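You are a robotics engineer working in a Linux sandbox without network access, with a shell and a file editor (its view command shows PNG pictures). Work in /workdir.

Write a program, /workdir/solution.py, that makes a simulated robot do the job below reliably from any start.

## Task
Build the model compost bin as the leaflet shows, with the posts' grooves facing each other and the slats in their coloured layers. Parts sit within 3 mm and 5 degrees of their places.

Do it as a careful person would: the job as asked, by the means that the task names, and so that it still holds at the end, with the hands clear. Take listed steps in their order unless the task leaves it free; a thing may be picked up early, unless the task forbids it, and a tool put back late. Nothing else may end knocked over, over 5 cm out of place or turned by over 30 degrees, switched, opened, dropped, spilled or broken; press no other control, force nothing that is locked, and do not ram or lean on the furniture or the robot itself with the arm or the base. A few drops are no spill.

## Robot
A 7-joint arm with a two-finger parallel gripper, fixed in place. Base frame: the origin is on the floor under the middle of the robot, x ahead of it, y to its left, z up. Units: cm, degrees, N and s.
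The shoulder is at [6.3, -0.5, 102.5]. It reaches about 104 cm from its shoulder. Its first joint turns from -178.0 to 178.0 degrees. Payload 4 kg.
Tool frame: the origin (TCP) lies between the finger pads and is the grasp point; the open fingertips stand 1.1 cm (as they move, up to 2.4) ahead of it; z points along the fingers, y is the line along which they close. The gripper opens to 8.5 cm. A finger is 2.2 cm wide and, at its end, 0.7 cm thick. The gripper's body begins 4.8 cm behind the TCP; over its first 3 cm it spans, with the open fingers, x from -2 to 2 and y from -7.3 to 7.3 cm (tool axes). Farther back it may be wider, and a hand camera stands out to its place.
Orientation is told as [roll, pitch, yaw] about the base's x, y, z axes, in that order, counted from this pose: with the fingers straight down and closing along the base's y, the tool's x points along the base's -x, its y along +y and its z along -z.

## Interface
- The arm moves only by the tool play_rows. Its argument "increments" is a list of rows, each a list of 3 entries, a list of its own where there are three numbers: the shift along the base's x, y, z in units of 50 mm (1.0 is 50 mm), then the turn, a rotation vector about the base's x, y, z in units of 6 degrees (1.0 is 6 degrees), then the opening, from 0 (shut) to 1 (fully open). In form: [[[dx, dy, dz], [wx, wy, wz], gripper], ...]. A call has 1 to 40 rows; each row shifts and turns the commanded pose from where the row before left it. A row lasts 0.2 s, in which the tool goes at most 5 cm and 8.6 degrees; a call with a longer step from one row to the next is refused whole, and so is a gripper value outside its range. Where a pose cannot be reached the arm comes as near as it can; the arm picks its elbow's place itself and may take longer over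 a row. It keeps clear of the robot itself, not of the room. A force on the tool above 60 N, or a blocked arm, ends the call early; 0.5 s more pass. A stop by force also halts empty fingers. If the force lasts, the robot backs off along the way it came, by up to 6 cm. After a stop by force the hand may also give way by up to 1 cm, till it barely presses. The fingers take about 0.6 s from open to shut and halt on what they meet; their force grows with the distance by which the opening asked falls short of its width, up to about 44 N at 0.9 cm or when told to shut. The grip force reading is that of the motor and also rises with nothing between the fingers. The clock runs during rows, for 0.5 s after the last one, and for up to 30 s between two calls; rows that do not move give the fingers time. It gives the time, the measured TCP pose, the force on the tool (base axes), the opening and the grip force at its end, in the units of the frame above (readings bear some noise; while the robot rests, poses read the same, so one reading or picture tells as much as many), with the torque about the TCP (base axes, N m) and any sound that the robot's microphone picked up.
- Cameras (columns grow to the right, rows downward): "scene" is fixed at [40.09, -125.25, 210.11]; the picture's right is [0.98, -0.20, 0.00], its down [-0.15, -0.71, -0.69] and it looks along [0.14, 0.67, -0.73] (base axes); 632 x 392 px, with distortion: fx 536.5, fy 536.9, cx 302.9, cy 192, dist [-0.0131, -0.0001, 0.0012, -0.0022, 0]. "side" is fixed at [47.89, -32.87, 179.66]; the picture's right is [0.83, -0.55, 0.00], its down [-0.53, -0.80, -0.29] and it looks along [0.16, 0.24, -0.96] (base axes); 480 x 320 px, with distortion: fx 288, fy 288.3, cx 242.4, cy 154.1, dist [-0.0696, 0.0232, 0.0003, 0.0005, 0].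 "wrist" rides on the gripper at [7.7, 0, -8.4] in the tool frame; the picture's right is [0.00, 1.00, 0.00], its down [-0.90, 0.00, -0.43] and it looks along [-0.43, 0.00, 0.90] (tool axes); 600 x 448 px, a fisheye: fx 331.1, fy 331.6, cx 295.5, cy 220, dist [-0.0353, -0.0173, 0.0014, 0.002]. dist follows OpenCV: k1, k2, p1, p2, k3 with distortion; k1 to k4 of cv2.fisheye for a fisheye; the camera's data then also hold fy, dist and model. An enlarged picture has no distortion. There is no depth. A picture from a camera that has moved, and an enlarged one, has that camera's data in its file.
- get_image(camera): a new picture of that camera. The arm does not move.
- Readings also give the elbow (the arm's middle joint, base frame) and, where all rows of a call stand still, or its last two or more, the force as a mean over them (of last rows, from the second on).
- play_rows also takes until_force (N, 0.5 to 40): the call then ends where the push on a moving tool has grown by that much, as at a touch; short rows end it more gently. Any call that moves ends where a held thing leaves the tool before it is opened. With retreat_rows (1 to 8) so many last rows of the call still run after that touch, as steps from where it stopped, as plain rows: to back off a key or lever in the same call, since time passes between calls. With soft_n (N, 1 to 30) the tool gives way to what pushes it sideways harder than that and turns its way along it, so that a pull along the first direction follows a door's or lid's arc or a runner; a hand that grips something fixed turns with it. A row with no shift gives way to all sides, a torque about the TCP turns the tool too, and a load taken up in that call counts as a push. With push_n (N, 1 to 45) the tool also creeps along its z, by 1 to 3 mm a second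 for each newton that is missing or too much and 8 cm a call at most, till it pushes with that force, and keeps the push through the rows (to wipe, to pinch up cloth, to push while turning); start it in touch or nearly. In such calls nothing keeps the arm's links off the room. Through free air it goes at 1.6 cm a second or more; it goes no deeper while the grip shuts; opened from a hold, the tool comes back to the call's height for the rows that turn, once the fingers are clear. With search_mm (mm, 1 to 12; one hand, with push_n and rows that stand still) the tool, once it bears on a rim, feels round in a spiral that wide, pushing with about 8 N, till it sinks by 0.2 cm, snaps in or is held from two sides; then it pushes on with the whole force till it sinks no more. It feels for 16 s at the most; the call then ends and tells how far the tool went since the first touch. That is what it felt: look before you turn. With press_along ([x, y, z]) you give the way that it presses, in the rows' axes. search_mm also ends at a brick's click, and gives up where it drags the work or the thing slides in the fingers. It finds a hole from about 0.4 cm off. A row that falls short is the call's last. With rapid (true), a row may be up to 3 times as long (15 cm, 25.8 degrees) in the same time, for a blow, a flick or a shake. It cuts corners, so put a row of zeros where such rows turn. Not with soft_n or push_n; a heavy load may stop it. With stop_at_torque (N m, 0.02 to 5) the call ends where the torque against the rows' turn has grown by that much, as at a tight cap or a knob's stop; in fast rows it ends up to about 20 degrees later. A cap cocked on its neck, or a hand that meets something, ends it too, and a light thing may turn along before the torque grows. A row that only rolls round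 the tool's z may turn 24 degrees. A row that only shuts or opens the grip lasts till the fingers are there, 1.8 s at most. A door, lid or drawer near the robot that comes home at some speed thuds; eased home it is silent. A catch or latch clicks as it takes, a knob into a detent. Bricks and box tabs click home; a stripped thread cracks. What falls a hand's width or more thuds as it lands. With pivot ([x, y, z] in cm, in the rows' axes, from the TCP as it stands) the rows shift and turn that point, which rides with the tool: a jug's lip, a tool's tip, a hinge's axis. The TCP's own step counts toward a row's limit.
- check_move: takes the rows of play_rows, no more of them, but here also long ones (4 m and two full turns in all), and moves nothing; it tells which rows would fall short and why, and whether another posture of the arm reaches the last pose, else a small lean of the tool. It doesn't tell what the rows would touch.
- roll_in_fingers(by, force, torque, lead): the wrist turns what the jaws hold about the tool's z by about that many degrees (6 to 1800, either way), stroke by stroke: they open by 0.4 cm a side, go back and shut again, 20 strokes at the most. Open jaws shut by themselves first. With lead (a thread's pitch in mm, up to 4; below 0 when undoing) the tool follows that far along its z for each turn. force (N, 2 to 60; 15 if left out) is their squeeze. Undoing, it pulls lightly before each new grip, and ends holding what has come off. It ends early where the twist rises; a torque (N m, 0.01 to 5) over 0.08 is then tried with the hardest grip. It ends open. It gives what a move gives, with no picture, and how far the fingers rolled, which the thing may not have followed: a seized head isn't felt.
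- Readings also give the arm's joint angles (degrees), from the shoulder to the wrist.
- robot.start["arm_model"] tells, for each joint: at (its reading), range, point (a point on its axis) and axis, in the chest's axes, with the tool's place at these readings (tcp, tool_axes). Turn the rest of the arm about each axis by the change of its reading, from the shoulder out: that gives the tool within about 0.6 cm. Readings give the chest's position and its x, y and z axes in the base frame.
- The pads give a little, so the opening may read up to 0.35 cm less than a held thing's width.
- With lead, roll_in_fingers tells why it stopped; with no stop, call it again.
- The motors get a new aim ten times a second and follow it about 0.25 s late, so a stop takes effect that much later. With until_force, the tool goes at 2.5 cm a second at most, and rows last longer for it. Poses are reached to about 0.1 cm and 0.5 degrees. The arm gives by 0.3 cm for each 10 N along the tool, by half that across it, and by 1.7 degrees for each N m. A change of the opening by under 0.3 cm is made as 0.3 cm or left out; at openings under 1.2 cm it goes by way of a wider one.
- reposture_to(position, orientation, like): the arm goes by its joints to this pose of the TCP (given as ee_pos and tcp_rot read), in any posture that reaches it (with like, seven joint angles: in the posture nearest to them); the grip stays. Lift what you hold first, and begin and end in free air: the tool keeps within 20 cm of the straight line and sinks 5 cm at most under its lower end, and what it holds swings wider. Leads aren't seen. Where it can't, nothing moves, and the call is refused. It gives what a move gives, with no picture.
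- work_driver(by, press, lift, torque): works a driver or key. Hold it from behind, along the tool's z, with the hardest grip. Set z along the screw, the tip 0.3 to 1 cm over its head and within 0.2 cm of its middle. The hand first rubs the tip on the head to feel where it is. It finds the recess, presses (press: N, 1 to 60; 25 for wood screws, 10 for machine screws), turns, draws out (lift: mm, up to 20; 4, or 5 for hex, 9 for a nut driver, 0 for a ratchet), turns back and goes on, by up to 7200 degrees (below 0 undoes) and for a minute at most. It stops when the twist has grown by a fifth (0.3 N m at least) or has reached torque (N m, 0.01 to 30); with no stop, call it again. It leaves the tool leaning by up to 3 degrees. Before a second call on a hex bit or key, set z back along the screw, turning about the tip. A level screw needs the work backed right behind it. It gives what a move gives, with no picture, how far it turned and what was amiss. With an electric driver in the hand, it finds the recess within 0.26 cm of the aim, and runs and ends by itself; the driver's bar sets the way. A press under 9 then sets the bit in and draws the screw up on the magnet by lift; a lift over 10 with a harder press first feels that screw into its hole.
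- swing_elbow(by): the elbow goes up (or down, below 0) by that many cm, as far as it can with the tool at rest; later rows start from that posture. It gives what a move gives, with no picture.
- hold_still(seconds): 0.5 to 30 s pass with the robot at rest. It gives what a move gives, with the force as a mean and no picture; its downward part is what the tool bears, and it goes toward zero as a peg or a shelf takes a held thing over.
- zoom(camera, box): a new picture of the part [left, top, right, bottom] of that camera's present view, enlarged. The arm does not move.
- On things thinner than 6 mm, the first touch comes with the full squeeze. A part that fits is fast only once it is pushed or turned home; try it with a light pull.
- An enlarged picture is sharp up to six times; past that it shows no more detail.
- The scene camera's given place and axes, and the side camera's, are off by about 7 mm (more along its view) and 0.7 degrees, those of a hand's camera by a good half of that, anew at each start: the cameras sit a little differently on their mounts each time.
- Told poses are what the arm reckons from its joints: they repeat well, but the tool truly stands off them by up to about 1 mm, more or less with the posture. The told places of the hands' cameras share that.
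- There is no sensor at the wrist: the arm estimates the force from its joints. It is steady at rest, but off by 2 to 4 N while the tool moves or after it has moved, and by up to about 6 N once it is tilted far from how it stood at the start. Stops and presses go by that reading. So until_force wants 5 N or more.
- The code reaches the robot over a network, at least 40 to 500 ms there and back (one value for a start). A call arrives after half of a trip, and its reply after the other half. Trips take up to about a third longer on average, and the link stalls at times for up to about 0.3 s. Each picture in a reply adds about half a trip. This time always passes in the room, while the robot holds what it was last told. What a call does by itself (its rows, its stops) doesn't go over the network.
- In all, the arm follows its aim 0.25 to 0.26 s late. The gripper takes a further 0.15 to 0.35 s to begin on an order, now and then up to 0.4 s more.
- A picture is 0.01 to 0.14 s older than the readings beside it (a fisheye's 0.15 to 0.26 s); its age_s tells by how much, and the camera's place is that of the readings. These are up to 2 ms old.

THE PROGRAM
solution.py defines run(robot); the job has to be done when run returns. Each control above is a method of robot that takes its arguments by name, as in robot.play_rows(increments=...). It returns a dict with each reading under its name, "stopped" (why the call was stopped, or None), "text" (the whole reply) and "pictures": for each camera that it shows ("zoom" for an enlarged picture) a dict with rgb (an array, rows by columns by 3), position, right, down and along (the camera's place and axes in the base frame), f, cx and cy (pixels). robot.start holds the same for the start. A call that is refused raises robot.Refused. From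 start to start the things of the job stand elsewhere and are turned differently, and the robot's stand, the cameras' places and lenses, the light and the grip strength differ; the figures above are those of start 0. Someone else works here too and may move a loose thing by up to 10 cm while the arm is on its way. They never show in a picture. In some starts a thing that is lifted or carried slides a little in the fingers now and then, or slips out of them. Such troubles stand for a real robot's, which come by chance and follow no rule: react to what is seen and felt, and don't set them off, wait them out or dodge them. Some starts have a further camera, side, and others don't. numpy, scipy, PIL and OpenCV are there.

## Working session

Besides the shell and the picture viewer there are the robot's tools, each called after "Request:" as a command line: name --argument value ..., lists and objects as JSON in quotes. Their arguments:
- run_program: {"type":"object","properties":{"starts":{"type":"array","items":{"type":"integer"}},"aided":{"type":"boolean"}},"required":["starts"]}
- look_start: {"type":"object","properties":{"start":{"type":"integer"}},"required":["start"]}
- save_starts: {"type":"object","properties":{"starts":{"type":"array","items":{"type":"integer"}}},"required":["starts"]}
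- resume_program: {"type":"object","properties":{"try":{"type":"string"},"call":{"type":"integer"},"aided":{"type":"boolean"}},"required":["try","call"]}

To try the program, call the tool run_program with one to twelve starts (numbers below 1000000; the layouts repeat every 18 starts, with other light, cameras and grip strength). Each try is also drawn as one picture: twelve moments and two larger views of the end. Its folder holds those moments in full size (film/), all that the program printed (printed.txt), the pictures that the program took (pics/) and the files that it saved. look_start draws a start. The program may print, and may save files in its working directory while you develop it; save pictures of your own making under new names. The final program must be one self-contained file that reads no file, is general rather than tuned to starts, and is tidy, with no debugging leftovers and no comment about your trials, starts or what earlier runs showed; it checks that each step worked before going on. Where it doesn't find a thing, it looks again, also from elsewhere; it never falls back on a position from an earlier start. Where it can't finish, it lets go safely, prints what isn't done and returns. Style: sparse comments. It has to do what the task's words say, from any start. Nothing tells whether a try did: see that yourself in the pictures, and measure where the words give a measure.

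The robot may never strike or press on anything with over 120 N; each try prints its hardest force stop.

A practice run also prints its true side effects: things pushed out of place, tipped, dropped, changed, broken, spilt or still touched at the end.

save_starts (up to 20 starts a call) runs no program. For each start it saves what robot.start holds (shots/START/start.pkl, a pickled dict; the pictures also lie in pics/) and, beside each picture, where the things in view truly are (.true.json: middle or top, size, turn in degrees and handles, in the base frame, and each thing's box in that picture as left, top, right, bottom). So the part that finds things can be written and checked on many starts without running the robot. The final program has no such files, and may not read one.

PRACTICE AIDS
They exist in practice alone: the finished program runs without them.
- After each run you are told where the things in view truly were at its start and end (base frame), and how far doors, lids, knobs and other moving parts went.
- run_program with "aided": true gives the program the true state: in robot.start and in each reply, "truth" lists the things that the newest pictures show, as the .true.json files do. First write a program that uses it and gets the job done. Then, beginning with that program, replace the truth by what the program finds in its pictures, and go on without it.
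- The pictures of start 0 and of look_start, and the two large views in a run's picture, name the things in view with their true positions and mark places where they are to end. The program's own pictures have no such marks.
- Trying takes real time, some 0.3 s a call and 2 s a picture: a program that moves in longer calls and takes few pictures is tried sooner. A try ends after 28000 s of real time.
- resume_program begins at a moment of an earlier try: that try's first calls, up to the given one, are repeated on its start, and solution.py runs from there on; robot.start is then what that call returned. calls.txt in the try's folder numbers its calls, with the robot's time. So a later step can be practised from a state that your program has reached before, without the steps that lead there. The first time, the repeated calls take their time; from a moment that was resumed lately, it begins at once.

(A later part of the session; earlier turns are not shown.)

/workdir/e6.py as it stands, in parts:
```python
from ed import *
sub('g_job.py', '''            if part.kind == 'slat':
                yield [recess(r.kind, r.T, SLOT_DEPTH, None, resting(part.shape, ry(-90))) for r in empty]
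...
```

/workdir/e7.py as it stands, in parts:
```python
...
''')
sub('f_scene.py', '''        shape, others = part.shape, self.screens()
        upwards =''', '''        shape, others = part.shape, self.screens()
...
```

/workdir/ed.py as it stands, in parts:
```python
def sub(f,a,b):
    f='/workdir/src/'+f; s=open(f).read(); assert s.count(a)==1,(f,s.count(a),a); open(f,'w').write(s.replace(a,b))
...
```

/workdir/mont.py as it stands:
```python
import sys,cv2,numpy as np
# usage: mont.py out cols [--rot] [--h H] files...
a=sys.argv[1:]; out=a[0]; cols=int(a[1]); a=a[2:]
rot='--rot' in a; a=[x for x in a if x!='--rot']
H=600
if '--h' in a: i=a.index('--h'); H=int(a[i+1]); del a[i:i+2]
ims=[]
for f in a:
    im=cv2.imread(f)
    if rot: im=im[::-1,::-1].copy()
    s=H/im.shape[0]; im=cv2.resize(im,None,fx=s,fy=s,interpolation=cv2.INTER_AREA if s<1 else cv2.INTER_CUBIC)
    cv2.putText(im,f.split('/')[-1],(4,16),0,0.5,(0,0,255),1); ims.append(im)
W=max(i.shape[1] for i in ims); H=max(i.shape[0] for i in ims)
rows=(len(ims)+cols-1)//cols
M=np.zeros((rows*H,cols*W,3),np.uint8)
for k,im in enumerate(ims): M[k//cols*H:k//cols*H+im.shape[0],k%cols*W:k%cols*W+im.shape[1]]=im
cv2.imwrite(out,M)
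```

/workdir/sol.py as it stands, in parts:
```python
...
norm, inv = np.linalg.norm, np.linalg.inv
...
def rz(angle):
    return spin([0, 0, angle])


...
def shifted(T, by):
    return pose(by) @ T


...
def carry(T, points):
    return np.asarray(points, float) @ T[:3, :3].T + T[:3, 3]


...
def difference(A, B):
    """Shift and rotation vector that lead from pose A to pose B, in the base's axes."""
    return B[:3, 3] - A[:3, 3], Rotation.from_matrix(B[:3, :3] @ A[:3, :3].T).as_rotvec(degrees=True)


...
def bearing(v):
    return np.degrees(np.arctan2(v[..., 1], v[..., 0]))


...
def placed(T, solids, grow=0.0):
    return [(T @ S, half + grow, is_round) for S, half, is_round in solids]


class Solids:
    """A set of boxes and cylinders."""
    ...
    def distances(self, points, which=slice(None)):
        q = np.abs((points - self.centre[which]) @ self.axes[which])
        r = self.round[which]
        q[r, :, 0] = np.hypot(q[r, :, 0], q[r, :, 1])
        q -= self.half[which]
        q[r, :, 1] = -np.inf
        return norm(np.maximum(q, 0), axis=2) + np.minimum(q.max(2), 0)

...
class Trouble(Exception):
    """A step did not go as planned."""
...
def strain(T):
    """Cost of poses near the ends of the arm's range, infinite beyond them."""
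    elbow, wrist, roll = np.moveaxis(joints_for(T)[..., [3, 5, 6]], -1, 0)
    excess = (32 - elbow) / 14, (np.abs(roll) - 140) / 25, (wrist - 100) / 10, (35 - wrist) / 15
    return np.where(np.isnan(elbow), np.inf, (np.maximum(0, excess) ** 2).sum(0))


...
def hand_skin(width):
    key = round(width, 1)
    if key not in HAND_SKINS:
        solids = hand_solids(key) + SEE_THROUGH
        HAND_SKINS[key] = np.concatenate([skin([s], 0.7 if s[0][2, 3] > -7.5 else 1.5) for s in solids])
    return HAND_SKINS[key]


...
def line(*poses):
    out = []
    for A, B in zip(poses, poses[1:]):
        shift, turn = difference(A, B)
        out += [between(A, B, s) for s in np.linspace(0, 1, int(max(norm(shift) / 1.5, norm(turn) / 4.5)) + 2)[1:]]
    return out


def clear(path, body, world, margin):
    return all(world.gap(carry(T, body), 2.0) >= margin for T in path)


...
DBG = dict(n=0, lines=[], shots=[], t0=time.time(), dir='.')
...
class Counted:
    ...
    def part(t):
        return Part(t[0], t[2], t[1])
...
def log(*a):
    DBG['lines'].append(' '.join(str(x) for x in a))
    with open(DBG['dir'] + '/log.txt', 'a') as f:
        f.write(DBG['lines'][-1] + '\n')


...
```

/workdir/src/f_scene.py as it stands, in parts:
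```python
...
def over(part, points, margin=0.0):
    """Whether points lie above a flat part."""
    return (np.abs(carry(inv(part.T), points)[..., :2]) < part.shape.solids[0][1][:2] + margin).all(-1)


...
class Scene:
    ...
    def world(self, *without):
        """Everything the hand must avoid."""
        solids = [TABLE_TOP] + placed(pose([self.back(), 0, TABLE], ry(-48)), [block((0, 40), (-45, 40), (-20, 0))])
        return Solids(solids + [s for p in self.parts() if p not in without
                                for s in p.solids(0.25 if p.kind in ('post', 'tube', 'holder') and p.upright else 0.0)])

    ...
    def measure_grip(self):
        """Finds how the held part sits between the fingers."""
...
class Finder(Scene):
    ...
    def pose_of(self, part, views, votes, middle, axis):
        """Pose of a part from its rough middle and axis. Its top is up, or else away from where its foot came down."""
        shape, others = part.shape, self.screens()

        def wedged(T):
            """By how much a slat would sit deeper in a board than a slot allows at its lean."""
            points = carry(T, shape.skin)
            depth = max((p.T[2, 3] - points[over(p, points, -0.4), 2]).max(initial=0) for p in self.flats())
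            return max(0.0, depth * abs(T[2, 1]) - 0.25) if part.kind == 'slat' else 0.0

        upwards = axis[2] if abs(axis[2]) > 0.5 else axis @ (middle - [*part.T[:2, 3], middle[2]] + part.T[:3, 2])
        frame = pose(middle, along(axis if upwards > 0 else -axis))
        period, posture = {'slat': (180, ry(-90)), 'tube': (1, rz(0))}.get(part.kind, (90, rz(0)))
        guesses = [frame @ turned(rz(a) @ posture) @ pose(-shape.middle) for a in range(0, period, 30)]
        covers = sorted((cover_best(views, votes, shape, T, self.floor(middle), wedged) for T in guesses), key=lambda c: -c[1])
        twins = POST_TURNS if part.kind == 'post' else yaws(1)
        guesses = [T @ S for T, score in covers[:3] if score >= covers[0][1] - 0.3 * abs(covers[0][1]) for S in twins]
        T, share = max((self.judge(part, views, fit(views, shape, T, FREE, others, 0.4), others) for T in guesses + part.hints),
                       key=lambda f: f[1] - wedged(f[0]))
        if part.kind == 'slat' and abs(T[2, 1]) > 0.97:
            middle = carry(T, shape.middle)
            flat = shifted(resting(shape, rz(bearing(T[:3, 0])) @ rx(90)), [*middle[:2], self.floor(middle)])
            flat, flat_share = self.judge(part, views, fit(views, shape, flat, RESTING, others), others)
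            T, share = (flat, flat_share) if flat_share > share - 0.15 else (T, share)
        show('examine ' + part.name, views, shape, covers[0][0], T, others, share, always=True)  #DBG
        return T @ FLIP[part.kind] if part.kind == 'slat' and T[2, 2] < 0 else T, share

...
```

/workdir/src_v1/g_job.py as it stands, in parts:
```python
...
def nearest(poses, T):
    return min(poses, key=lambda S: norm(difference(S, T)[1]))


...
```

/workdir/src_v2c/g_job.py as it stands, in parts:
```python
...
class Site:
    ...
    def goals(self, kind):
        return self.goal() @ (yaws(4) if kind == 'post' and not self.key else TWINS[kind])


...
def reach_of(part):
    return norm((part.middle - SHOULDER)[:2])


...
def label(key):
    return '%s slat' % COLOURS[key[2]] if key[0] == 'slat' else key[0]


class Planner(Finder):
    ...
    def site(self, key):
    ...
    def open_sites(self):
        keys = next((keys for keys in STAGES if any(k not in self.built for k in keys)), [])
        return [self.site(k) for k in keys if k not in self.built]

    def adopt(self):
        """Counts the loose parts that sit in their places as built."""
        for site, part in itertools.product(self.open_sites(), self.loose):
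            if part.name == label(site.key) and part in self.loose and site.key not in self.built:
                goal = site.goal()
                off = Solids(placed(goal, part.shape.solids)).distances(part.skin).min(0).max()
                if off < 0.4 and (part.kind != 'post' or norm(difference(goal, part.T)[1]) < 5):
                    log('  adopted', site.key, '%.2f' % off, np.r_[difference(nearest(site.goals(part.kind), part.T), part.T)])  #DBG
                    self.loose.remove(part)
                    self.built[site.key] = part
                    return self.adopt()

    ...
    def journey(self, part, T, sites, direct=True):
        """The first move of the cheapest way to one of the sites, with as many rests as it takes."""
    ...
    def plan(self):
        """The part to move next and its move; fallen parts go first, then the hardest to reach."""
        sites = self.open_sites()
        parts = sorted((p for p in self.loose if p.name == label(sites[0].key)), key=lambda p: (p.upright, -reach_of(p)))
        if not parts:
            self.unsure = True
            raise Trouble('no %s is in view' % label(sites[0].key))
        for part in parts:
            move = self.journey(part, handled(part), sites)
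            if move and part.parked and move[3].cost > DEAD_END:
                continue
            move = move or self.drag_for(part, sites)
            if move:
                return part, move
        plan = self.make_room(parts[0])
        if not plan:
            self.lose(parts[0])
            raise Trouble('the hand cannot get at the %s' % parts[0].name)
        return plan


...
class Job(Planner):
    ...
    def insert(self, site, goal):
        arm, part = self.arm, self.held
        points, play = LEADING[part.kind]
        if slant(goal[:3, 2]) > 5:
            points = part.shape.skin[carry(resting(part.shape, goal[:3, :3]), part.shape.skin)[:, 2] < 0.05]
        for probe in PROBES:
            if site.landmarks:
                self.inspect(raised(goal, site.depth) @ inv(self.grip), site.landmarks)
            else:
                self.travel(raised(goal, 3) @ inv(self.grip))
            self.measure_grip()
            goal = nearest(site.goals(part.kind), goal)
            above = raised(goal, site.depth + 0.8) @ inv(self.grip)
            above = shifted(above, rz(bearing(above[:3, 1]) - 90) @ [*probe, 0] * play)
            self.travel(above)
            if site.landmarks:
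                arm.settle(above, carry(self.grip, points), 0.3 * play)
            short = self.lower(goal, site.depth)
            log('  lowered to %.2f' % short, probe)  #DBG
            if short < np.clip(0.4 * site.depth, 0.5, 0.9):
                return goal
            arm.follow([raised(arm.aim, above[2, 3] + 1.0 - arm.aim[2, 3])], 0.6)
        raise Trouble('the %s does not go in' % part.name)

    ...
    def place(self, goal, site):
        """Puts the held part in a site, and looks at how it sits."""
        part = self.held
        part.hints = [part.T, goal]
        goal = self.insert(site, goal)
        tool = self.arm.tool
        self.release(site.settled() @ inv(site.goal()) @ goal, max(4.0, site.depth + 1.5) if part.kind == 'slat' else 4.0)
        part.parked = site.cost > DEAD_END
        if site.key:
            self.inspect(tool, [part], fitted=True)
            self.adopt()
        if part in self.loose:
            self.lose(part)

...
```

```bash
cd /workdir && python mont.py view/a.png 2 runs/020_start42/f096.jpg runs/020_start42/f048.jpg; python - <<'EOF'
import cv2,numpy as np
a=cv2.imread('/workdir/runs/020_start42/f096.jpg'); b=cv2.imread('/workdir/runs/020_start42/f098.jpg'); print(a.shape,b.shape)
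cv2.imwrite('/workdir/view/a.png',np.hstack([a,b[:,:1200]]))
EOF
sed -n 655,662p runs/020_start42/log.txt | cut -c1-200
```

```text
(600, 600, 3) (600, 1800, 3)
   lump yellow slat [53.27 16.18 76.83] shots 136 139 (array([54.72, 16.14, 77.26]), array([-0.  , -1.  , -0.01]))
        colour yellow slat 0.99 edges 0.78
        colour yellow slat 0.99 edges 0.78
        colour yellow slat 0.99 edges 0.78
        colour yellow slat 0.75 edges 0.30
        colour yellow slat 0.99 edges 0.81
  [098] examine yellow slat share 0.81 shot 139 [56.21 16.04 75.51] -90.0 moved [-0.01 -0.02 -0.02  0.05  3.51 -0.07]
   keep yellow slat 0.81 gap -0.05 [54.61 16.04 75.51] [-0. -1. -0.] [-1.  0.  0.] 
```

View /workdir/view/a.png

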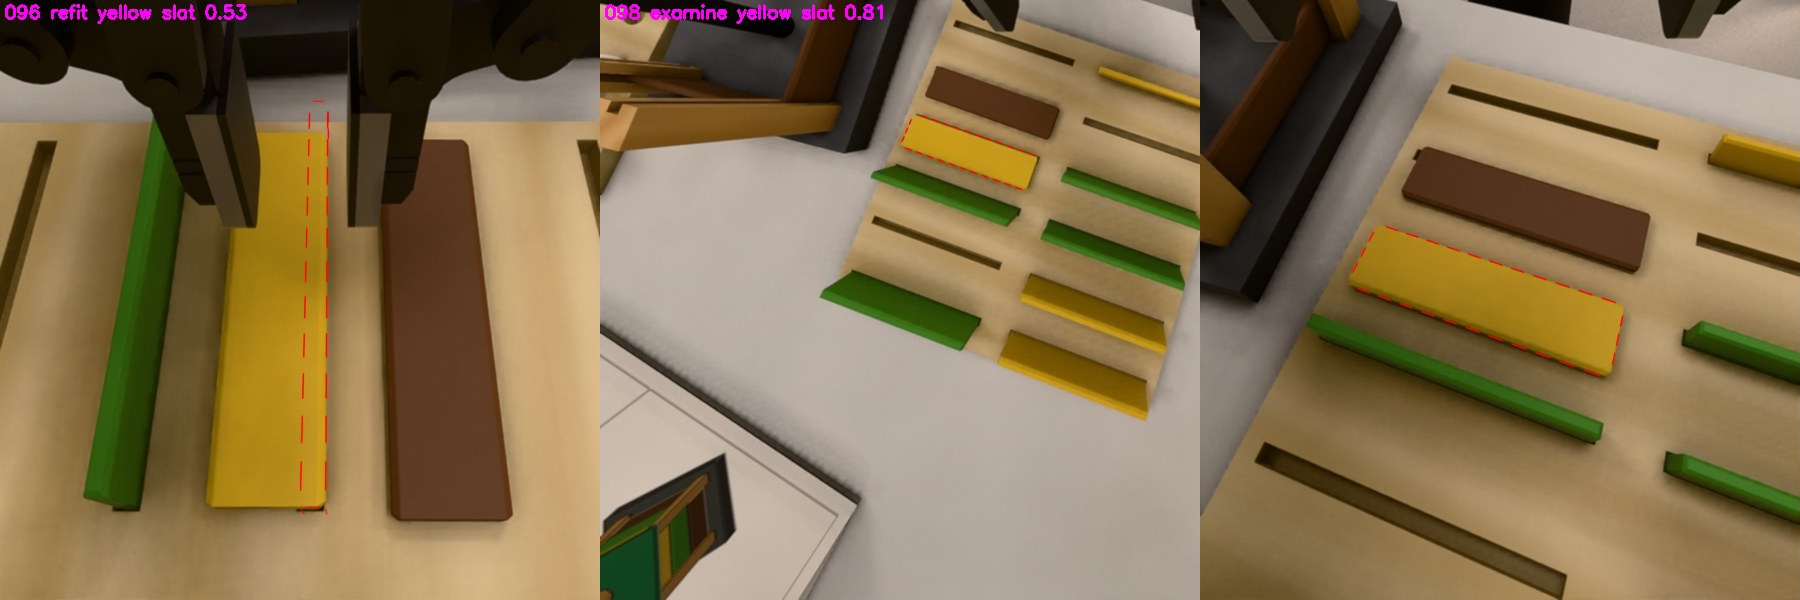

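```bash
cd /workdir && sed -n '402,445p;529,560p' runs/020_start42/log.txt | grep -v "colour\|    h " | cut -c1-200
```

```text
TROUBLE a part slipped out of the fingers t 661.0 call 313 [48.6  17.27 81.95]
   lump brown slat [48.58 15.96 76.83] shots 66 69 (array([48.99, 16.66, 76.47]), array([-0.01, -1.  , -0.03]))
  [046] examine brown slat share 0.48 shot 69 [47.45 16.2  74.46] 88.1 moved [ 0.12  0.03  0.42  1.32 -0.23 -1.44]
   keep brown slat 0.48 gap -0.63 [48.56 16.14 75.61] [0.03 1.   0.03] [ 0.69 -0.04  0.72] 
  [047] refit base share 1.00 shot 75 [49.08 -5.31 76.23] 5.3 moved [-0.01  0.01  0.    0.   -0.    0.06]
  (refit rack share 0.48) [55.9  23.88 75.23] 0.8
  (refit tray share 1.00) [ 56.06 -33.35  75.23] 0.8
spots brown slat [(array([49. , 18.6]), 1.128), (array([49. , 14.8]), 1.057), (array([49., 11.]), 0.791), (array([26.4, 14.6]), 0.625)]
   lump brown slat [49.   18.6  76.83] shots 83 86 (array([48.98, 16.63, 76.52]), array([-0.01, -1.  , -0.02]))
  [048] examine brown slat share 0.54 shot 86 [47.31 16.31 74.75] 88.9 moved [-0.02  0.16  0.7   3.3   2.51 -0.42]
   keep brown slat 0.54 gap -0.63 [48.47 16.23 75.85] [0.02 1.   0.06] [ 0.72 -0.05  0.69] 
  [049] survey ['base', 'brown slat', 'brown slat', 'brown slat', 'brown slat', 'green slat', 'green slat', 'green slat', 'green slat', 'holder', 'lid', 'post', 'post', 'post', 'post', 'rack', 'thermo
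== ('slat', 3, 0) brown slat [43.4  15.99 75.99] z0 cost 1.5 leans 15 15 w 0.6 [ 1.37 -0.    4.07] t 769.9 real 821 call 376
  [050] refit brown slat share 0.88 shot 87 [43.49 15.94 74.36] 90.2 moved [ 0.1  -0.04 -0.03 -0.07 -0.    0.27]
  closed 0.59 23.2 [ 1.4 -0.5  0.5] [-0.03 -0.03 -0.07  0.07  0.02 -0.11]
   carry 45 heights 1.8 4.4 22.8
   elbow [-56.9  39.  -56.2  77.   17.   82.4  99.4]
  [051] refit post share 0.98 shot 88 [41.44  1.04 74.73] -85.6 moved [-0.05  0.06 -0.03  0.07  0.02 -0.63]
  [052] refit post share 0.92 shot 89 [ 42.77 -12.99  74.74] 5.5 moved [-0.02 -0.03 -0.03 -0.11  0.04  0.32]
     tight 0.77 loose 0.84 [ 0.02 -0.03  0.37 -0.02 -2.26 -0.02]
  [053] grip brown slat share 0.84 shot 90 [ 49.78 -13.31  96.3 ] -84.4 moved [ 0.02 -0.03  0.37 -0.02 -2.26 -0.02]
   carry 9 heights 12.6 13.9 22.1
   off [-0.03 -0.01 -0.16] [ 0.07 -0.3   0.01] [-40.6  24.4 -22.1 105.8  -7.9  58.8 119.8]
   settled 0 0.044
  lowered to 3.10 (0, 0)
  lowered to 5.29 (-2, 0)
TROUBLE the brown slat does not go in t 1025.3 call 492 [42.3  -7.08 91.71]
== rest z0 [63.54 16.16] brown slat [43.49 15.95 75.96] z0 cost 10.9 leans 40 39 w 0.6 [1.44 0.02 4.12] t 1029.4 real 1064 call 494
   carry 30 heights 3.9 5.5 17.3
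   elbow [  58.    67.5   50.    57.6  -10.    85.3 -112.3]
  [075] refit slot share 1.00 shot 112 [63.49 16.34 75.21] 90.0 moved [-0.05  0.19  0.    0.    0.   -0.87]
     tight 0.20 loose 0.72 [ 0.55  0.06  0.62 -0.61 19.05  0.52]
  [076] grip brown slat share 0.72 shot 113 [56.45 18.29 80.32] 90.1 moved [ 0.55  0.06  0.62 -0.61 19.05  0.52]
   off [-0.02 -0.13 -0.09] [ 0.2  -0.15 -0.06] [  30.9   58.8   10.4   59.    10.2   70.8 -118.7]
   settled 2 0.027
  lowered to 0.08 (0, 0)
   elbow [-21.5  27.4 -28.3 100.5  13.7  36.3   4.4]
   lump brown slat [63.49 16.34 76.83] shots 113 117 (array([63.53, 17.14, 76.66]), array([0.01, 1.  , 0.03]))
  [077] examine brown slat share 0.64 shot 117 [63.41 16.73 78.02] 89.8 moved [  -0.14   -0.23    3.35   -0.38 -175.78  -12.12]
   keep brown slat 0.64 gap -0.63 [63.38 16.82 76.43] [0.   1.   0.06] [ 0.02 -0.06  1.  ] 
== ('slat', 2, 0) brown slat [63.38 16.82 76.43] z3 cost 1.2 leans -12 -15 w 0.6 [ 1.37 -0.    3.77] t 1092.5 real 1146 call 522
  [078] refit brown slat share 0.58 shot 118 [63.36 16.92 74.79] 90.2 moved [ 0.    0.02 -0.03  0.08 -0.01  0.36]
```

```bash
cd /workdir && sed -n '373,445p' runs/020_start49/log.txt | grep -v "colour" | cut -c1-200
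```

```text
== ('slat', 2, 0) brown slat [48.5  16.18 76.39] z4 cost 1.0 leans -11 -15 w 0.6 [ 1.37 -0.    3.77] t 618.8 real 701 call 299
  [044] refit brown slat share 0.76 shot 64 [48.51 16.29 74.82] 89.6 moved [ 0.03  0.02  0.03 -0.09 -0.03 -0.12]
  [045] refit brown slat share 0.87 shot 65 [48.49 16.27 74.85] 89.7 moved [-0.03 -0.02  0.02 -0.09 -0.03  0.06]
  closed 0.61 24.6 [-1.2 -1.2  2.5] [-0.08  0.03 -0.02  0.   -0.24 -0.14]
   carry 12 heights 3.0 5.1 22.8
  [046] refit post share 0.95 shot 66 [61.98  2.96 74.7 ] 179.4 moved [-0.02 -0.12 -0.02  0.17 -0.09 -0.48]
  [047] refit post share 0.98 shot 67 [47.97  2.93 74.75] -89.7 moved [-0.07 -0.01 -0.01  0.13 -0.05  0.28]
     tight 0.78 loose 0.89 [-0.16  0.02  0.27  0.   -1.32 -0.02]
  [048] grip brown slat share 0.89 shot 68 [54.56  6.51 96.57] 0.8 moved [-0.16  0.02  0.27  0.   -1.32 -0.02]
   settled 3 0.025
    h 9.15 [-0.03  0.02  0.07  0.11 -0.18 -0.13] [0.5 0.3 3.8] [0.08, -0.19, 0.21]
    h 7.55 [-0.05  0.05  0.12  0.11 -0.38 -0.23] [-2.2  0.   5.5] [0.02, -0.6, 0.1]
    h 5.95 [-0.11  0.03 -0.13  0.11  0.22 -0.13] [-1.1 -1.2  2.3] [0.46, -0.35, 0.09]
    h 4.35 [-0.1   0.03 -0.13  0.11  0.12 -0.13] [-0.5 -1.1  2.8] [0.27, -0.18, 0.08]
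    h 2.75 [-0.11  0.04 -0.14  0.11  0.12 -0.13] [-1.7  0.7  1.9] [0.09, -0.33, 0.09]
   !! t 666.9 stopped in row 7: the force on the tool changed by as much as was asked; the commanded pose now lies on the row's line, as far along as the tool got []
    h 1.15 [0. 0. 0. 0. 0. 0.] [-3.4 -0.4  0.5] [0.15, -0.24, 0.19]
  lowered to 2.04 (0, 0)
  [049] refit post share 0.98 shot 69 [61.99  2.93 74.76] 179.9 moved [ 0.02 -0.03  0.05  0.14 -0.06  0.43]
  [050] refit post share 1.00 shot 70 [47.93  2.88 74.76] -89.7 moved [-0.04 -0.05  0.01 -0.02  0.1   0.  ]
     tight 0.32 loose 0.74 [ 0.12  0.02 -0.33  0.04 19.42  0.09]
  [051] grip brown slat share 0.74 shot 71 [56.14  9.92 90.87] -0.1 moved [ 0.12  0.02 -0.33  0.04 19.42  0.09]
   settled 0 0.012
    h 9.15 [ 0.09 -0.02  0.    0.01  0.    0.  ] [-2.1  1.5  2.2] [0.01, -0.4, 0.21]
    h 7.55 [ 0.06  0.02 -0.02  0.01  0.    0.  ] [-0.2  0.7  1.8] [0.11, -0.21, 0.17]
    h 5.95 [ 0.08  0.02 -0.02 -0.08  0.    0.06] [-0.2 -0.4  2.9] [0.29, -0.32, 0.21]
    h 4.35 [ 0.06  0.02 -0.06 -0.08  0.    0.06] [-0.9 -0.3  1.9] [0.23, -0.27, 0.19]
    h 2.75 [ 0.11  0.02 -0.08 -0.08  0.    0.06] [-0.6  1.7  2. ] [0.04, -0.21, 0.32]
    h 1.15 [ 0.14  0.01  0.38  0.01 -1.1   0.  ] [-3.8 -0.2  9.2] [0.34, -0.69, 0.23]
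  lowered to 1.49 (0, 0)
  [052] refit post share 1.00 shot 72 [62.04  2.95 74.81] -180.0 moved [ 0.05  0.03  0.06  0.05 -0.17  0.16]
  [053] refit post share 0.98 shot 73 [47.89  2.91 74.84] -90.1 moved [-0.04  0.03  0.08  0.09  0.15 -0.37]
     tight 0.57 loose 0.91 [-0.44 -0.01 -0.47 -0.04  4.8   0.  ]
  [054] grip brown slat share 0.91 shot 74 [51.1   6.38 88.79] 0.0 moved [-0.44 -0.01 -0.47 -0.04  4.8   0.  ]
   carry 4 heights 12.6 18.0 18.0
   !! t 699.9 None ['out of reach, approached as far as the arm can: row 3 (row 3: joint 6 at its end (1 is at the shoulder); short by 0.4 cm and 1.0 degrees)']
   off [-0.12  0.02  0.14] [ 0.05 -0.3   0.02] [  3.   66.1   2.6  33.6  -3.5 117.9  -1.5]
   settled 0 0.045
    h 9.15 [-0.03 -0.05  0.29  0.13 -0.1   0.06] [0.6 0.9 4.9] [0.19, 0.15, 0.27]
  lowered to 9.38 (1, 0)
   off [ 0.   -0.05 -0.09] [ 0.21 -1.1  -0.3 ] [  5.6  57.7   0.8  49.1  -4.2 109.9  -5.1]
  [055] refit post share 0.97 shot 75 [62.05  2.97 74.82] -179.8 moved [ 0.01  0.02  0.01  0.01 -0.11  0.16]
  [056] refit post share 0.97 shot 76 [47.9   2.92 74.86] -90.2 moved [ 0.02  0.02  0.02  0.01 -0.03 -0.08]
     tight 0.56 loose 0.91 [ 0.03 -0.   -0.04 -0.07 -3.2  -0.07]
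  [057] grip brown slat share 0.91 shot 77 [50.88  6.33 88.44] 0.2 moved [ 0.03 -0.   -0.04 -0.07 -3.2  -0.07]
   carry 4 heights 12.6 18.0 18.0
   settled 1 0.050
    h 9.15 [ 0.04  0.05  0.02 -0.2   0.2   0.2 ] [-0.5  0.   2.8] [0.3, -0.37, 0.19]
    h 7.55 [ 0.05  0.07 -0.02 -0.2   0.2   0.2 ] [-0.7 -0.2  1.3] [0.3, -0.22, 0.15]
    h 5.95 [ 0.01  0.04 -0.   -0.2   0.2   0.2 ] [-0.9  1.   2. ] [0.11, -0.26, 0.17]
    h 4.35 [ 0.02  0.02 -0.04 -0.2   0.2   0.2 ] [ 0.2 -0.1  1.6] [0.33, -0.16, 0.27]
    h 2.75 [ 0.06  0.06  0.28 -0.2  -0.6   0.2 ] [-2.1  0.3  7.3] [0.24, -0.44, 0.17]
  lowered to 3.01 (-1, 0)
  [058] refit post share 1.00 shot 78 [62.13  2.95 74.8 ] -179.9 moved [ 0.08 -0.02 -0.02  0.08 -0.11 -0.06]
  [059] refit post share 1.00 shot 79 [47.88  2.91 74.81] -90.2 moved [-0.02 -0.01 -0.05 -0.01  0.01  0.01]
     tight 0.91 loose 0.91 [ 0.03  0.03  0.03  0.07  0.05 -0.03]
  [060] grip brown slat share 0.91 shot 80 [50.91  6.37 88.32] 0.2 moved [ 0.03  0.03  0.03  0.07  0.06 -0.03]
   carry 4 heights 12.6 18.0 18.0
   settled 0 0.032
    h 9.15 [-0.    0.01 -0.   -0.13  0.05  0.28] [-1.6  0.7  2. ] [0.22, -0.33, 0.24]
    h 7.55 [ 0.03  0.02 -0.06 -0.13  0.05  0.28] [-0.3  0.1  1.7] [0.31, -0.18, 0.09]
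    h 5.95 [ 0.03  0.02 -0.02 -0.13  0.05  0.28] [-0.5  1.5  1.8] [0.09, -0.24, 0.33]
    h 4.35 [ 0.03  0.04 -0.1  -0.13  0.15  0.28] [-1.1  0.8  1.8] [0.23, -0.22, 0.25]
    h 2.75 [ 0.05  0.08  0.14 -0.05 -0.45  0.42] [-2.5  3.7  6. ] [-0.04, -0.55, 0.48]
   !! t 748.5 stopped in row 7: the force on the tool changed by as much as was asked; the commanded pose now lies on the row's line, as far along as the tool got []
    h 1.15 [0. 0. 0. 0. 0. 0.] [-4.   0.1  2.8] [0.28, -0.51, 0.0]
  lowered to 2.21 (0, 0.7)
  [061] refit post share 0.94 shot 81 [62.14  2.95 74.87] 179.9 moved [ 0.01 -0.    0.06 -0.04  0.   -0.24]
  [062] refit post share 1.00 shot 82 [47.91  2.87 74.84] -91.5 moved [ 0.03 -0.03  0.02  0.2  -0.   -1.37]
```

```bash
cd /workdir && python mont.py view/a.png 3 runs/020_start49/f045.jpg runs/020_start49/f048.jpg runs/020_start49/f051.jpg runs/020_start49/f054.jpg runs/020_start49/f057.jpg runs/020_start49/f060.jpg; python -c "
import cv2; im=cv2.imread('/workdir/view/a.png'); print(im.shape)"
```

```text
(1200, 1800, 3)
```

View /workdir/view/a.png

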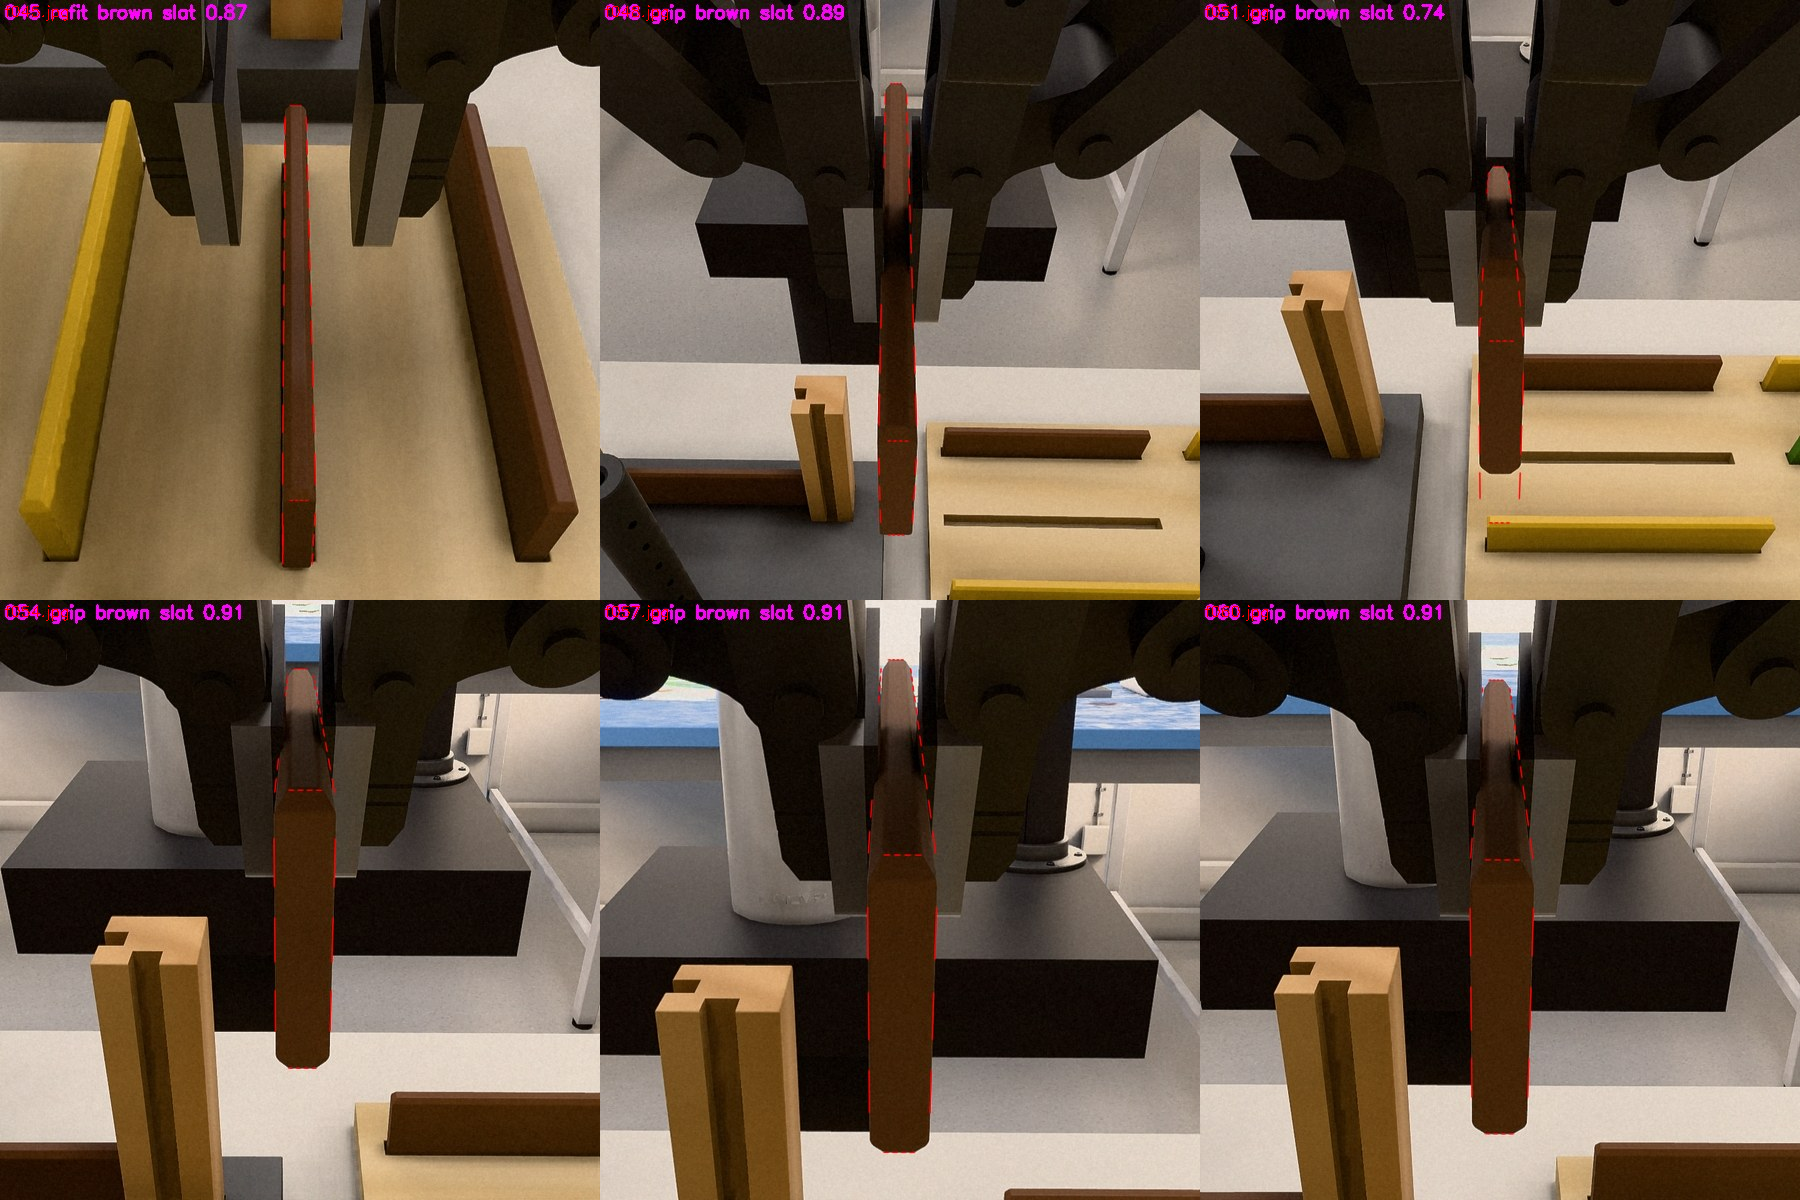

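```bash
cd /workdir && grep -n "== ('lid" -A14 runs/020_start52/log.txt | grep -v colour | cut -c1-200 | head -30; cat > e8.py <<'EOF'
from ed import *
sub('g_job.py', '''                goal = site.goal()
                off = Solids(placed(goal, part.shape.solids)).distances(part.skin).min(0).max()
                if off < 0.4 and (part.kind != 'post' or norm(difference(goal, part.T)[1]) < 5):
                    log('  adopted', site.key, '%.2f' % off, np.r_[difference(nearest(site.goals(part.kind), part.T), part.T)])  #DBG
                    self.loose.remove(part)
                    self.built[site.key] = part
''', '''                goal, T = site.goal(), part.T
                if part.kind == 'slat':  # the grooves hide its ends, and leave it no play lengthwise
                    T = shifted(T, -np.clip(carry(inv(goal), part.middle)[0], -1.2, 1.2) * goal[:3, 0])
                off = Solids(placed(goal, part.shape.solids)).distances(carry(T, part.shape.skin)).min(0).max()
                if off < 0.4 and (part.kind != 'post' or norm(difference(goal, T)[1]) < 5):
                    log('  adopted', site.key, '%.2f' % off, np.r_[difference(nearest(site.goals(part.kind), part.T), part.T)])  #DBG
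                    self.loose.remove(part)
                    self.built[site.key], part.T = part, T
''')
sub('g_job.py', '''        parts = sorted((p for p in self.loose if p.name == label(sites[0].key)), key=lambda p: (p.upright, -reach_of(p)))
''', '''        parts = sorted((p for p in self.loose if p.name == label(sites[0].key)),
                       key=lambda p: (not over(self.base, p.middle), p.upright, -reach_of(p)))
''')
sub('g_job.py', '''        """The part to move next and its move; fallen parts go first, then the hardest to reach."""
''', '''        """The part to move next and its move; stray parts go first, then the hardest to reach."""
''')
sub('g_job.py', '''        part = self.held
        move = None if anywhere else self.journey(part, None, self.open_sites(), False)
''', '''        part, move = self.held, None
        if not anywhere:
            self.measure_grip()
            move = self.journey(part, None, self.open_sites(), False)
''')
sub('g_job.py', '''            above = shifted(above, rz(bearing(above[:3, 1]) - 90) @ [*probe, 0] * play)
''', '''            above = shifted(above, rz(bearing(above[:3, 1]) - 90) @ [*probe, 0] * play)
            way_in = line(above, goal @ inv(self.grip))
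            if strain(np.array(way_in)).max() == np.inf or not clear(way_in, hand_skin(arm.width), self.world(), -0.25):
                raise Trouble('the %s has shifted too far in the fingers' % part.name)
''')
sub('f_scene.py', '''if flat_share > share - 0.15 else''', '''if flat_share > share - 0.25 else''')
EOF
python e8.py; python build.py --lib; (python t_ex.py 017_start3 017_start4 017_start5 017_start7 017_start8 017_start13 019_start6 019_start16 019_start15 > view/ex_after.txt 2>&1); diff <(cut -c1-200 view/ex_before.txt) view/ex_after.txt | cut -c1-150
```

```text
584:== ('lid',) lid [ 58.99 -57.15  76.8 ] z0 cost 0.7 leans 15 15 w 4.4 [0.15 0.26 3.49] t 1221.2 real 1192 call 544
587-  [094] refit lid share 0.97 shot 112 [ 58.98 -57.1   75.55] 58.3 moved [-0.    0.05 -0.05  0.03  0.01  0.  ]
590-  [095] refit lid share 0.92 shot 113 [ 58.97 -57.12  75.51] 58.2 moved [-0.01 -0.02 -0.04  0.02  0.03 -0.02]
591-  closed 0.0 26.5 [0.2 1.2 0.9] [-0.09  0.   -0.07 -0.13  0.1  -0.06]
592-TROUBLE the fingers missed the lid t 1243.1 call 554 [ 58.15 -55.72  83.84]
593-   off [-0.1  -0.02 -0.17] [ 0.07  0.07 -0.06] [-39.8  31.1  11.2  98.4 -21.1  17.   18.8]
594-   lump lid [ 58.98 -57.1   76.66] shots 113 117 (array([ 53.7 , -53.41,  79.84]), array([-0.04,  0.96,  0.29]))
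595-   off [0.06 0.01 0.16] [-0.01 -0.13  0.08] [-36.   32.9  19.6  89.7 -20.3  35.1  16.3]
596-   lump lid [ 53.7  -53.41  76.66] shots 117 121 (array([ 51.8 , -52.67,  79.2 ]), array([ 0.39, -0.92, -0.  ]))
--
603:== ('lid',) lid [ 51.75 -52.98  76.75] z0 cost 0.1 leans 0 0 w 4.4 [0.   0.   3.33] t 1296.4 real 1242 call 583
606-  [097] refit lid share 0.94 shot 122 [ 51.7  -52.96  75.51] -124.0 moved [-0.05  0.02 -0.04  0.07  0.02 -0.01]
607-  closed 4.39 32.4 [0.2 0.1 2.5] [-0.01  0.02 -0.   -0.13  0.18 -0.01]
608-   carry 21 heights 3.4 13.5 17.3
609-   elbow [-10.9  55.5  36.7  40.2 -29.3  90.7 -94.5]
610-  [098] refit tube share 0.80 shot 123 [ 54.59 -19.89  74.72] -20.0 moved [ 0.   -0.01  0.   -0.02  0.04  0.  ]
611-  [099] grip lid share 0.96 shot 124 [ 66.44 -24.18  91.64] 171.9 moved [ 0.04  0.   -0.02  0.27 -0.14 -0.02]
612-   carry 9 heights 15.6 17.2 17.3
613-   elbow [ -3.9  35.8  32.   78.8 -19.   71.  -90.8]
614-   settled 3 0.011
615-    h 2.95 [-0.01  0.   -0.01 -0.09 -0.02  0.13] [-0.7  1.9  1.1] [-0.23, -0.1, -0.01]
616-    h 1.35 [-0.03 -0.03 -0.08 -0.09 -0.02  0.23] [0.6 0.6 2.8] [-0.03, 0.26, 0.0]
617-    h -0.25 [ 0.01 -0.09  0.25 -0.09 -0.02  0.23] [-0.4  0.2  6.4] [0.07, 0.34, -0.1]
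2208 lines
6c6
< 017_start4 81 share 0.52 err [-0.18  0.03  0.03] tilt 5.6 true 0 long 89.6 [75.2, 78.4]
---
> 017_start4 81 share 0.45 err [-0.16  0.03  0.04] tilt 6.4 true 0 long 89.7 [75.2, 78.4]
13c13
< 017_start4 148 share 0.97 err [-0.09  0.1  -0.02] tilt 85.9 true 90 long 90.2 [75.2, 75.8]
---
> 017_start4 148 share 0.79 err [-0.08  0.06 -0.05] tilt 90.0 true 90 long 90.1 [75.2, 75.8]
22c22
< 017_start5 121 share 0.82 err [-0.52 -0.05  1.54] tilt 31.4 true 0 long 89.8 [74.4, 77.6]
---
> 017_start5 121 share 0.86 err [-0.02 -0.12  0.11] tilt 1.1 true 0 long 89.9 [74.4, 77.6]
54,56c54,56
< 019_start6 171 share 0.73 err [-0.08  0.04 -0.08] tilt 0.5 true 0 long 89.8 [74.4, 77.6]
< 019_start6 205 share 0.93 err [-0.09 -0.02  0.05] tilt 0.3 true 0 long 90.1 [74.4, 77.6]
< 019_start16 50 share 0.76 err [-0.13 -0.16 -0.2 ] tilt 89.4 true 91 long 84.0 [74.0, 75.9]
---
> 019_start6 171 share 0.72 err [-0.08  0.04 -0.08] tilt 0.5 true 0 long 89.8 [74.4, 77.6]
> 019_start6 205 share 0.93 err [-0.09 -0.02  0.05] tilt 0.4 true 0 long 90.1 [74.4, 77.6]
> 019_start16 50 share 0.52 err [-0.28 -0.16  0.53] tilt 90.0 true 91 long 90.0 [74.0, 75.9]
83c83
< 019_start15 104 share 0.83 err [ 0.63  0.03 -0.03] tilt 1.8 true 0 long 90.0 [76.2, 79.4]
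---
> 019_start15 104 share 0.79 err [ 0.98  0.02 -0.03] tilt 1.8 true 0 long 90.1 [76.2, 79.4]
```

```bash
cd /workdir && cat > e9.py <<'EOF'
from ed import *
sub('g_job.py', '''            way_in = line(above, goal @ inv(self.grip))
            if strain(np.array(way_in)).max() == np.inf or not clear(way_in, hand_skin(arm.width), self.world(), -0.25):
''', '''            if not clear(line(above, goal @ inv(self.grip)), hand_skin(arm.width), self.world(), -0.25):
''')
sub('f_scene.py', '''            T, share = (flat, flat_share) if flat_share > share - 0.25 else (T, share)
''', '''            if flat_share > share - 0.3 + abs(carry(flat, shape.middle) - middle)[2] / 2:
                T, share = flat, flat_share
''')
EOF
python e9.py; python build.py --lib; python t_ex.py 017_start4 019_start16 > view/ex_after.txt 2>&1; grep -F -f <(cut -d' ' -f1,2 view/ex_after.txt | sed 's/$/ /') view/ex_before.txt | diff - view/ex_after.txt | cut -c1-150; for s in 53 39 43 40 41 44 36; do echo "-- $s"; grep -n "TROUBLE\|keep\|lowered to [1-9]\|^== rest\|^== drag" runs/020_start$s/log.txt | cut -c1-150; done
```

```text
2208 lines
1c1
< 017_start4 81 share 0.52 err [-0.18  0.03  0.03] tilt 5.6 true 0 long 89.6 [75.2, 78.4]
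---
> 017_start4 81 share 0.45 err [-0.16  0.03  0.04] tilt 6.4 true 0 long 89.7 [75.2, 78.4]
8c8
< 017_start4 148 share 0.97 err [-0.09  0.1  -0.02] tilt 85.9 true 90 long 90.2 [75.2, 75.8]
---
> 017_start4 148 share 0.79 err [-0.08  0.06 -0.05] tilt 90.0 true 90 long 90.1 [75.2, 75.8]
-- 53
165:   keep thermometer 0.67 gap 0.05 [ 68.95 -23.39  76.49] [-0.17 -0.17 -0.97] [-0.68 -0.69  0.24] 
308:TROUBLE a part slipped out of the fingers t 447.3 call 203 [77.9  14.55 81.44]
316:   keep brown slat 0.69 gap -0.47 [78.43 15.86 76.05] [-0. -1. -0.] [-0. -0.  1.] 
375:TROUBLE a part slipped out of the fingers t 646.1 call 291 [60.1  15.08 83.98]
384:   keep brown slat 0.79 gap -0.08 [60.05 14.41 76.85] [-0.18  0.98  0.  ] [-0.01 -0.    1.  ] 
-- 39
165:   keep thermometer 0.81 gap -0.09 [ 63.02 -29.18  77.1 ] [ 0.03  0.01 -1.  ] [-0.98 -0.18 -0.03] 
295:  lowered to 1.44 (0, 0)
416:TROUBLE a part slipped out of the fingers t 698.3 call 330 [71.01  3.65 82.08]
426:   keep green slat 0.76 gap -0.03 [71.61  7.49 75.56] [0.94 0.35 0.  ] [-0.35  0.94  0.  ] 
427:== rest z90 [71.55 12.72] green slat [71.61  7.49 75.56] z90 cost 33.5 leans 0 0 w 3.2 [ 0.   -2.18  1.6 ] t 727.0 real 773 call 344
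445:   keep green slat 0.87 gap 0.00 [70.06 12.75 75.6 ] [ 0.  1. -0.] [-1.  0.  0.] 
446:== rest z90 [53.44  9.39] green slat [70.06 12.75 75.6 ] z90 cost 20.8 leans 60 -30 w 3.2 [-0.02 -1.97  1.6 ] t 794.3 real 827 call 373
468:   keep green slat 0.77 gap -0.47 [53.48 10.93 80.78] [0.01 0.   1.  ] [-0. -1.  0.] 
566:TROUBLE a part slipped out of the fingers t 1123.0 call 522 [73.48 26.51 81.9 ]
574:   keep yellow slat 0.97 gap -0.57 [73.4  26.66 75.95] [-0.  1. -0.] [0.05 0.   1.  ] 
603:   keep yellow slat 0.77 gap -0.62 [49.5  -9.75 84.55] [-0.01  1.    0.01] [-0.02 -0.01  1.  ] 
-- 43
162:   keep thermometer 0.85 gap 0.13 [ 56.03 -21.14  77.94] [ 0.52 -0.86 -0.01] [-0.  0. -1.] 
394:TROUBLE a part slipped out of the fingers t 715.4 call 313 [38.55 12.37 81.99]
402:   keep brown slat 0.72 gap -0.54 [38.56 10.95 75.97] [-0.  1. -0.] [-0.01  0.    1.  ] 
466:TROUBLE a part slipped out of the fingers t 879.5 call 388 [56.56 13.94 82.04]
476:   keep green slat 0.86 gap -0.05 [56.03 18.4  76.86] [-0.04  1.    0.  ] [-0.01 -0.    1.  ] 
640:TROUBLE a part slipped out of the fingers t 1343.2 call 606 [ 45.51 -36.12  80.81]
649:   keep lid 0.92 gap -0.04 [ 50.58 -39.95  76.87] [ 0.89 -0.45  0.  ] [-0.  0.  1.] 
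672:== rest z100 [ 49.94 -49.3 ] thermometer [ 56.03 -21.14  77.94] z180 cost 19.7 leans -21 59 w 0.4 [ 0.29  0.5  -7.41] t 1449.9 real 1353 call 658
687:   keep thermometer 0.51 gap -0.14 [ 47.72 -52.53  75.98] [ 0.33  0.04 -0.94] [0.94 0.11 0.33] 
-- 40
158:   keep thermometer 0.81 gap 0.01 [ 55.78 -30.51  76.43] [ 0.19 -0.12 -0.97] [ 0.82 -0.52  0.23] 
239:  lowered to 1.51 (0, 0)
296:  lowered to 1.32 (0, 0)
633:== rest z76 [ 53.96 -48.26] thermometer [ 55.78 -30.51  76.43] z77 cost 12.6 leans 7 8 w 3.6 [-1.28  0.    0.73] t 1081.6 real 1107 call 551
643:   keep thermometer 0.73 gap 0.02 [ 56.12 -46.99  76.46] [-0.19 -0.11 -0.97] [-0.84 -0.49  0.22] 
-- 41
160:   keep thermometer 0.86 gap 0.11 [ 60.55 -14.63  76.51] [-0.26 -0.08 -0.96] [-0.92 -0.29  0.27] 
390:  lowered to 1.40 (0, 0)
-- 44
165:   keep thermometer 0.68 gap 0.08 [ 61.08 -20.95  76.43] [-0.09  0.22 -0.97] [-0.35  0.91  0.24] 
615:== rest z76 [ 54.82 -39.49] thermometer [ 61.08 -20.95  76.43] z76 cost 16.9 leans 6 6 w 0.4 [-2.09  0.   -3.21] t 1153.3 real 1158 call 551
628:   keep thermometer 0.79 gap 0.00 [ 56.78 -37.82  76.4 ] [-0.2  -0.1  -0.97] [-0.88 -0.41  0.23] 
-- 36
164:   keep thermometer 0.66 gap 0.13 [ 67.51 -28.65  76.52] [ 0.09 -0.2  -0.97] [ 0.39 -0.89  0.22] 
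278:   keep post 0.91 gap -1.01 [ 70.65 -16.95  80.37] [0.07 1.   0.  ] [-0. -0.  1.] 
```

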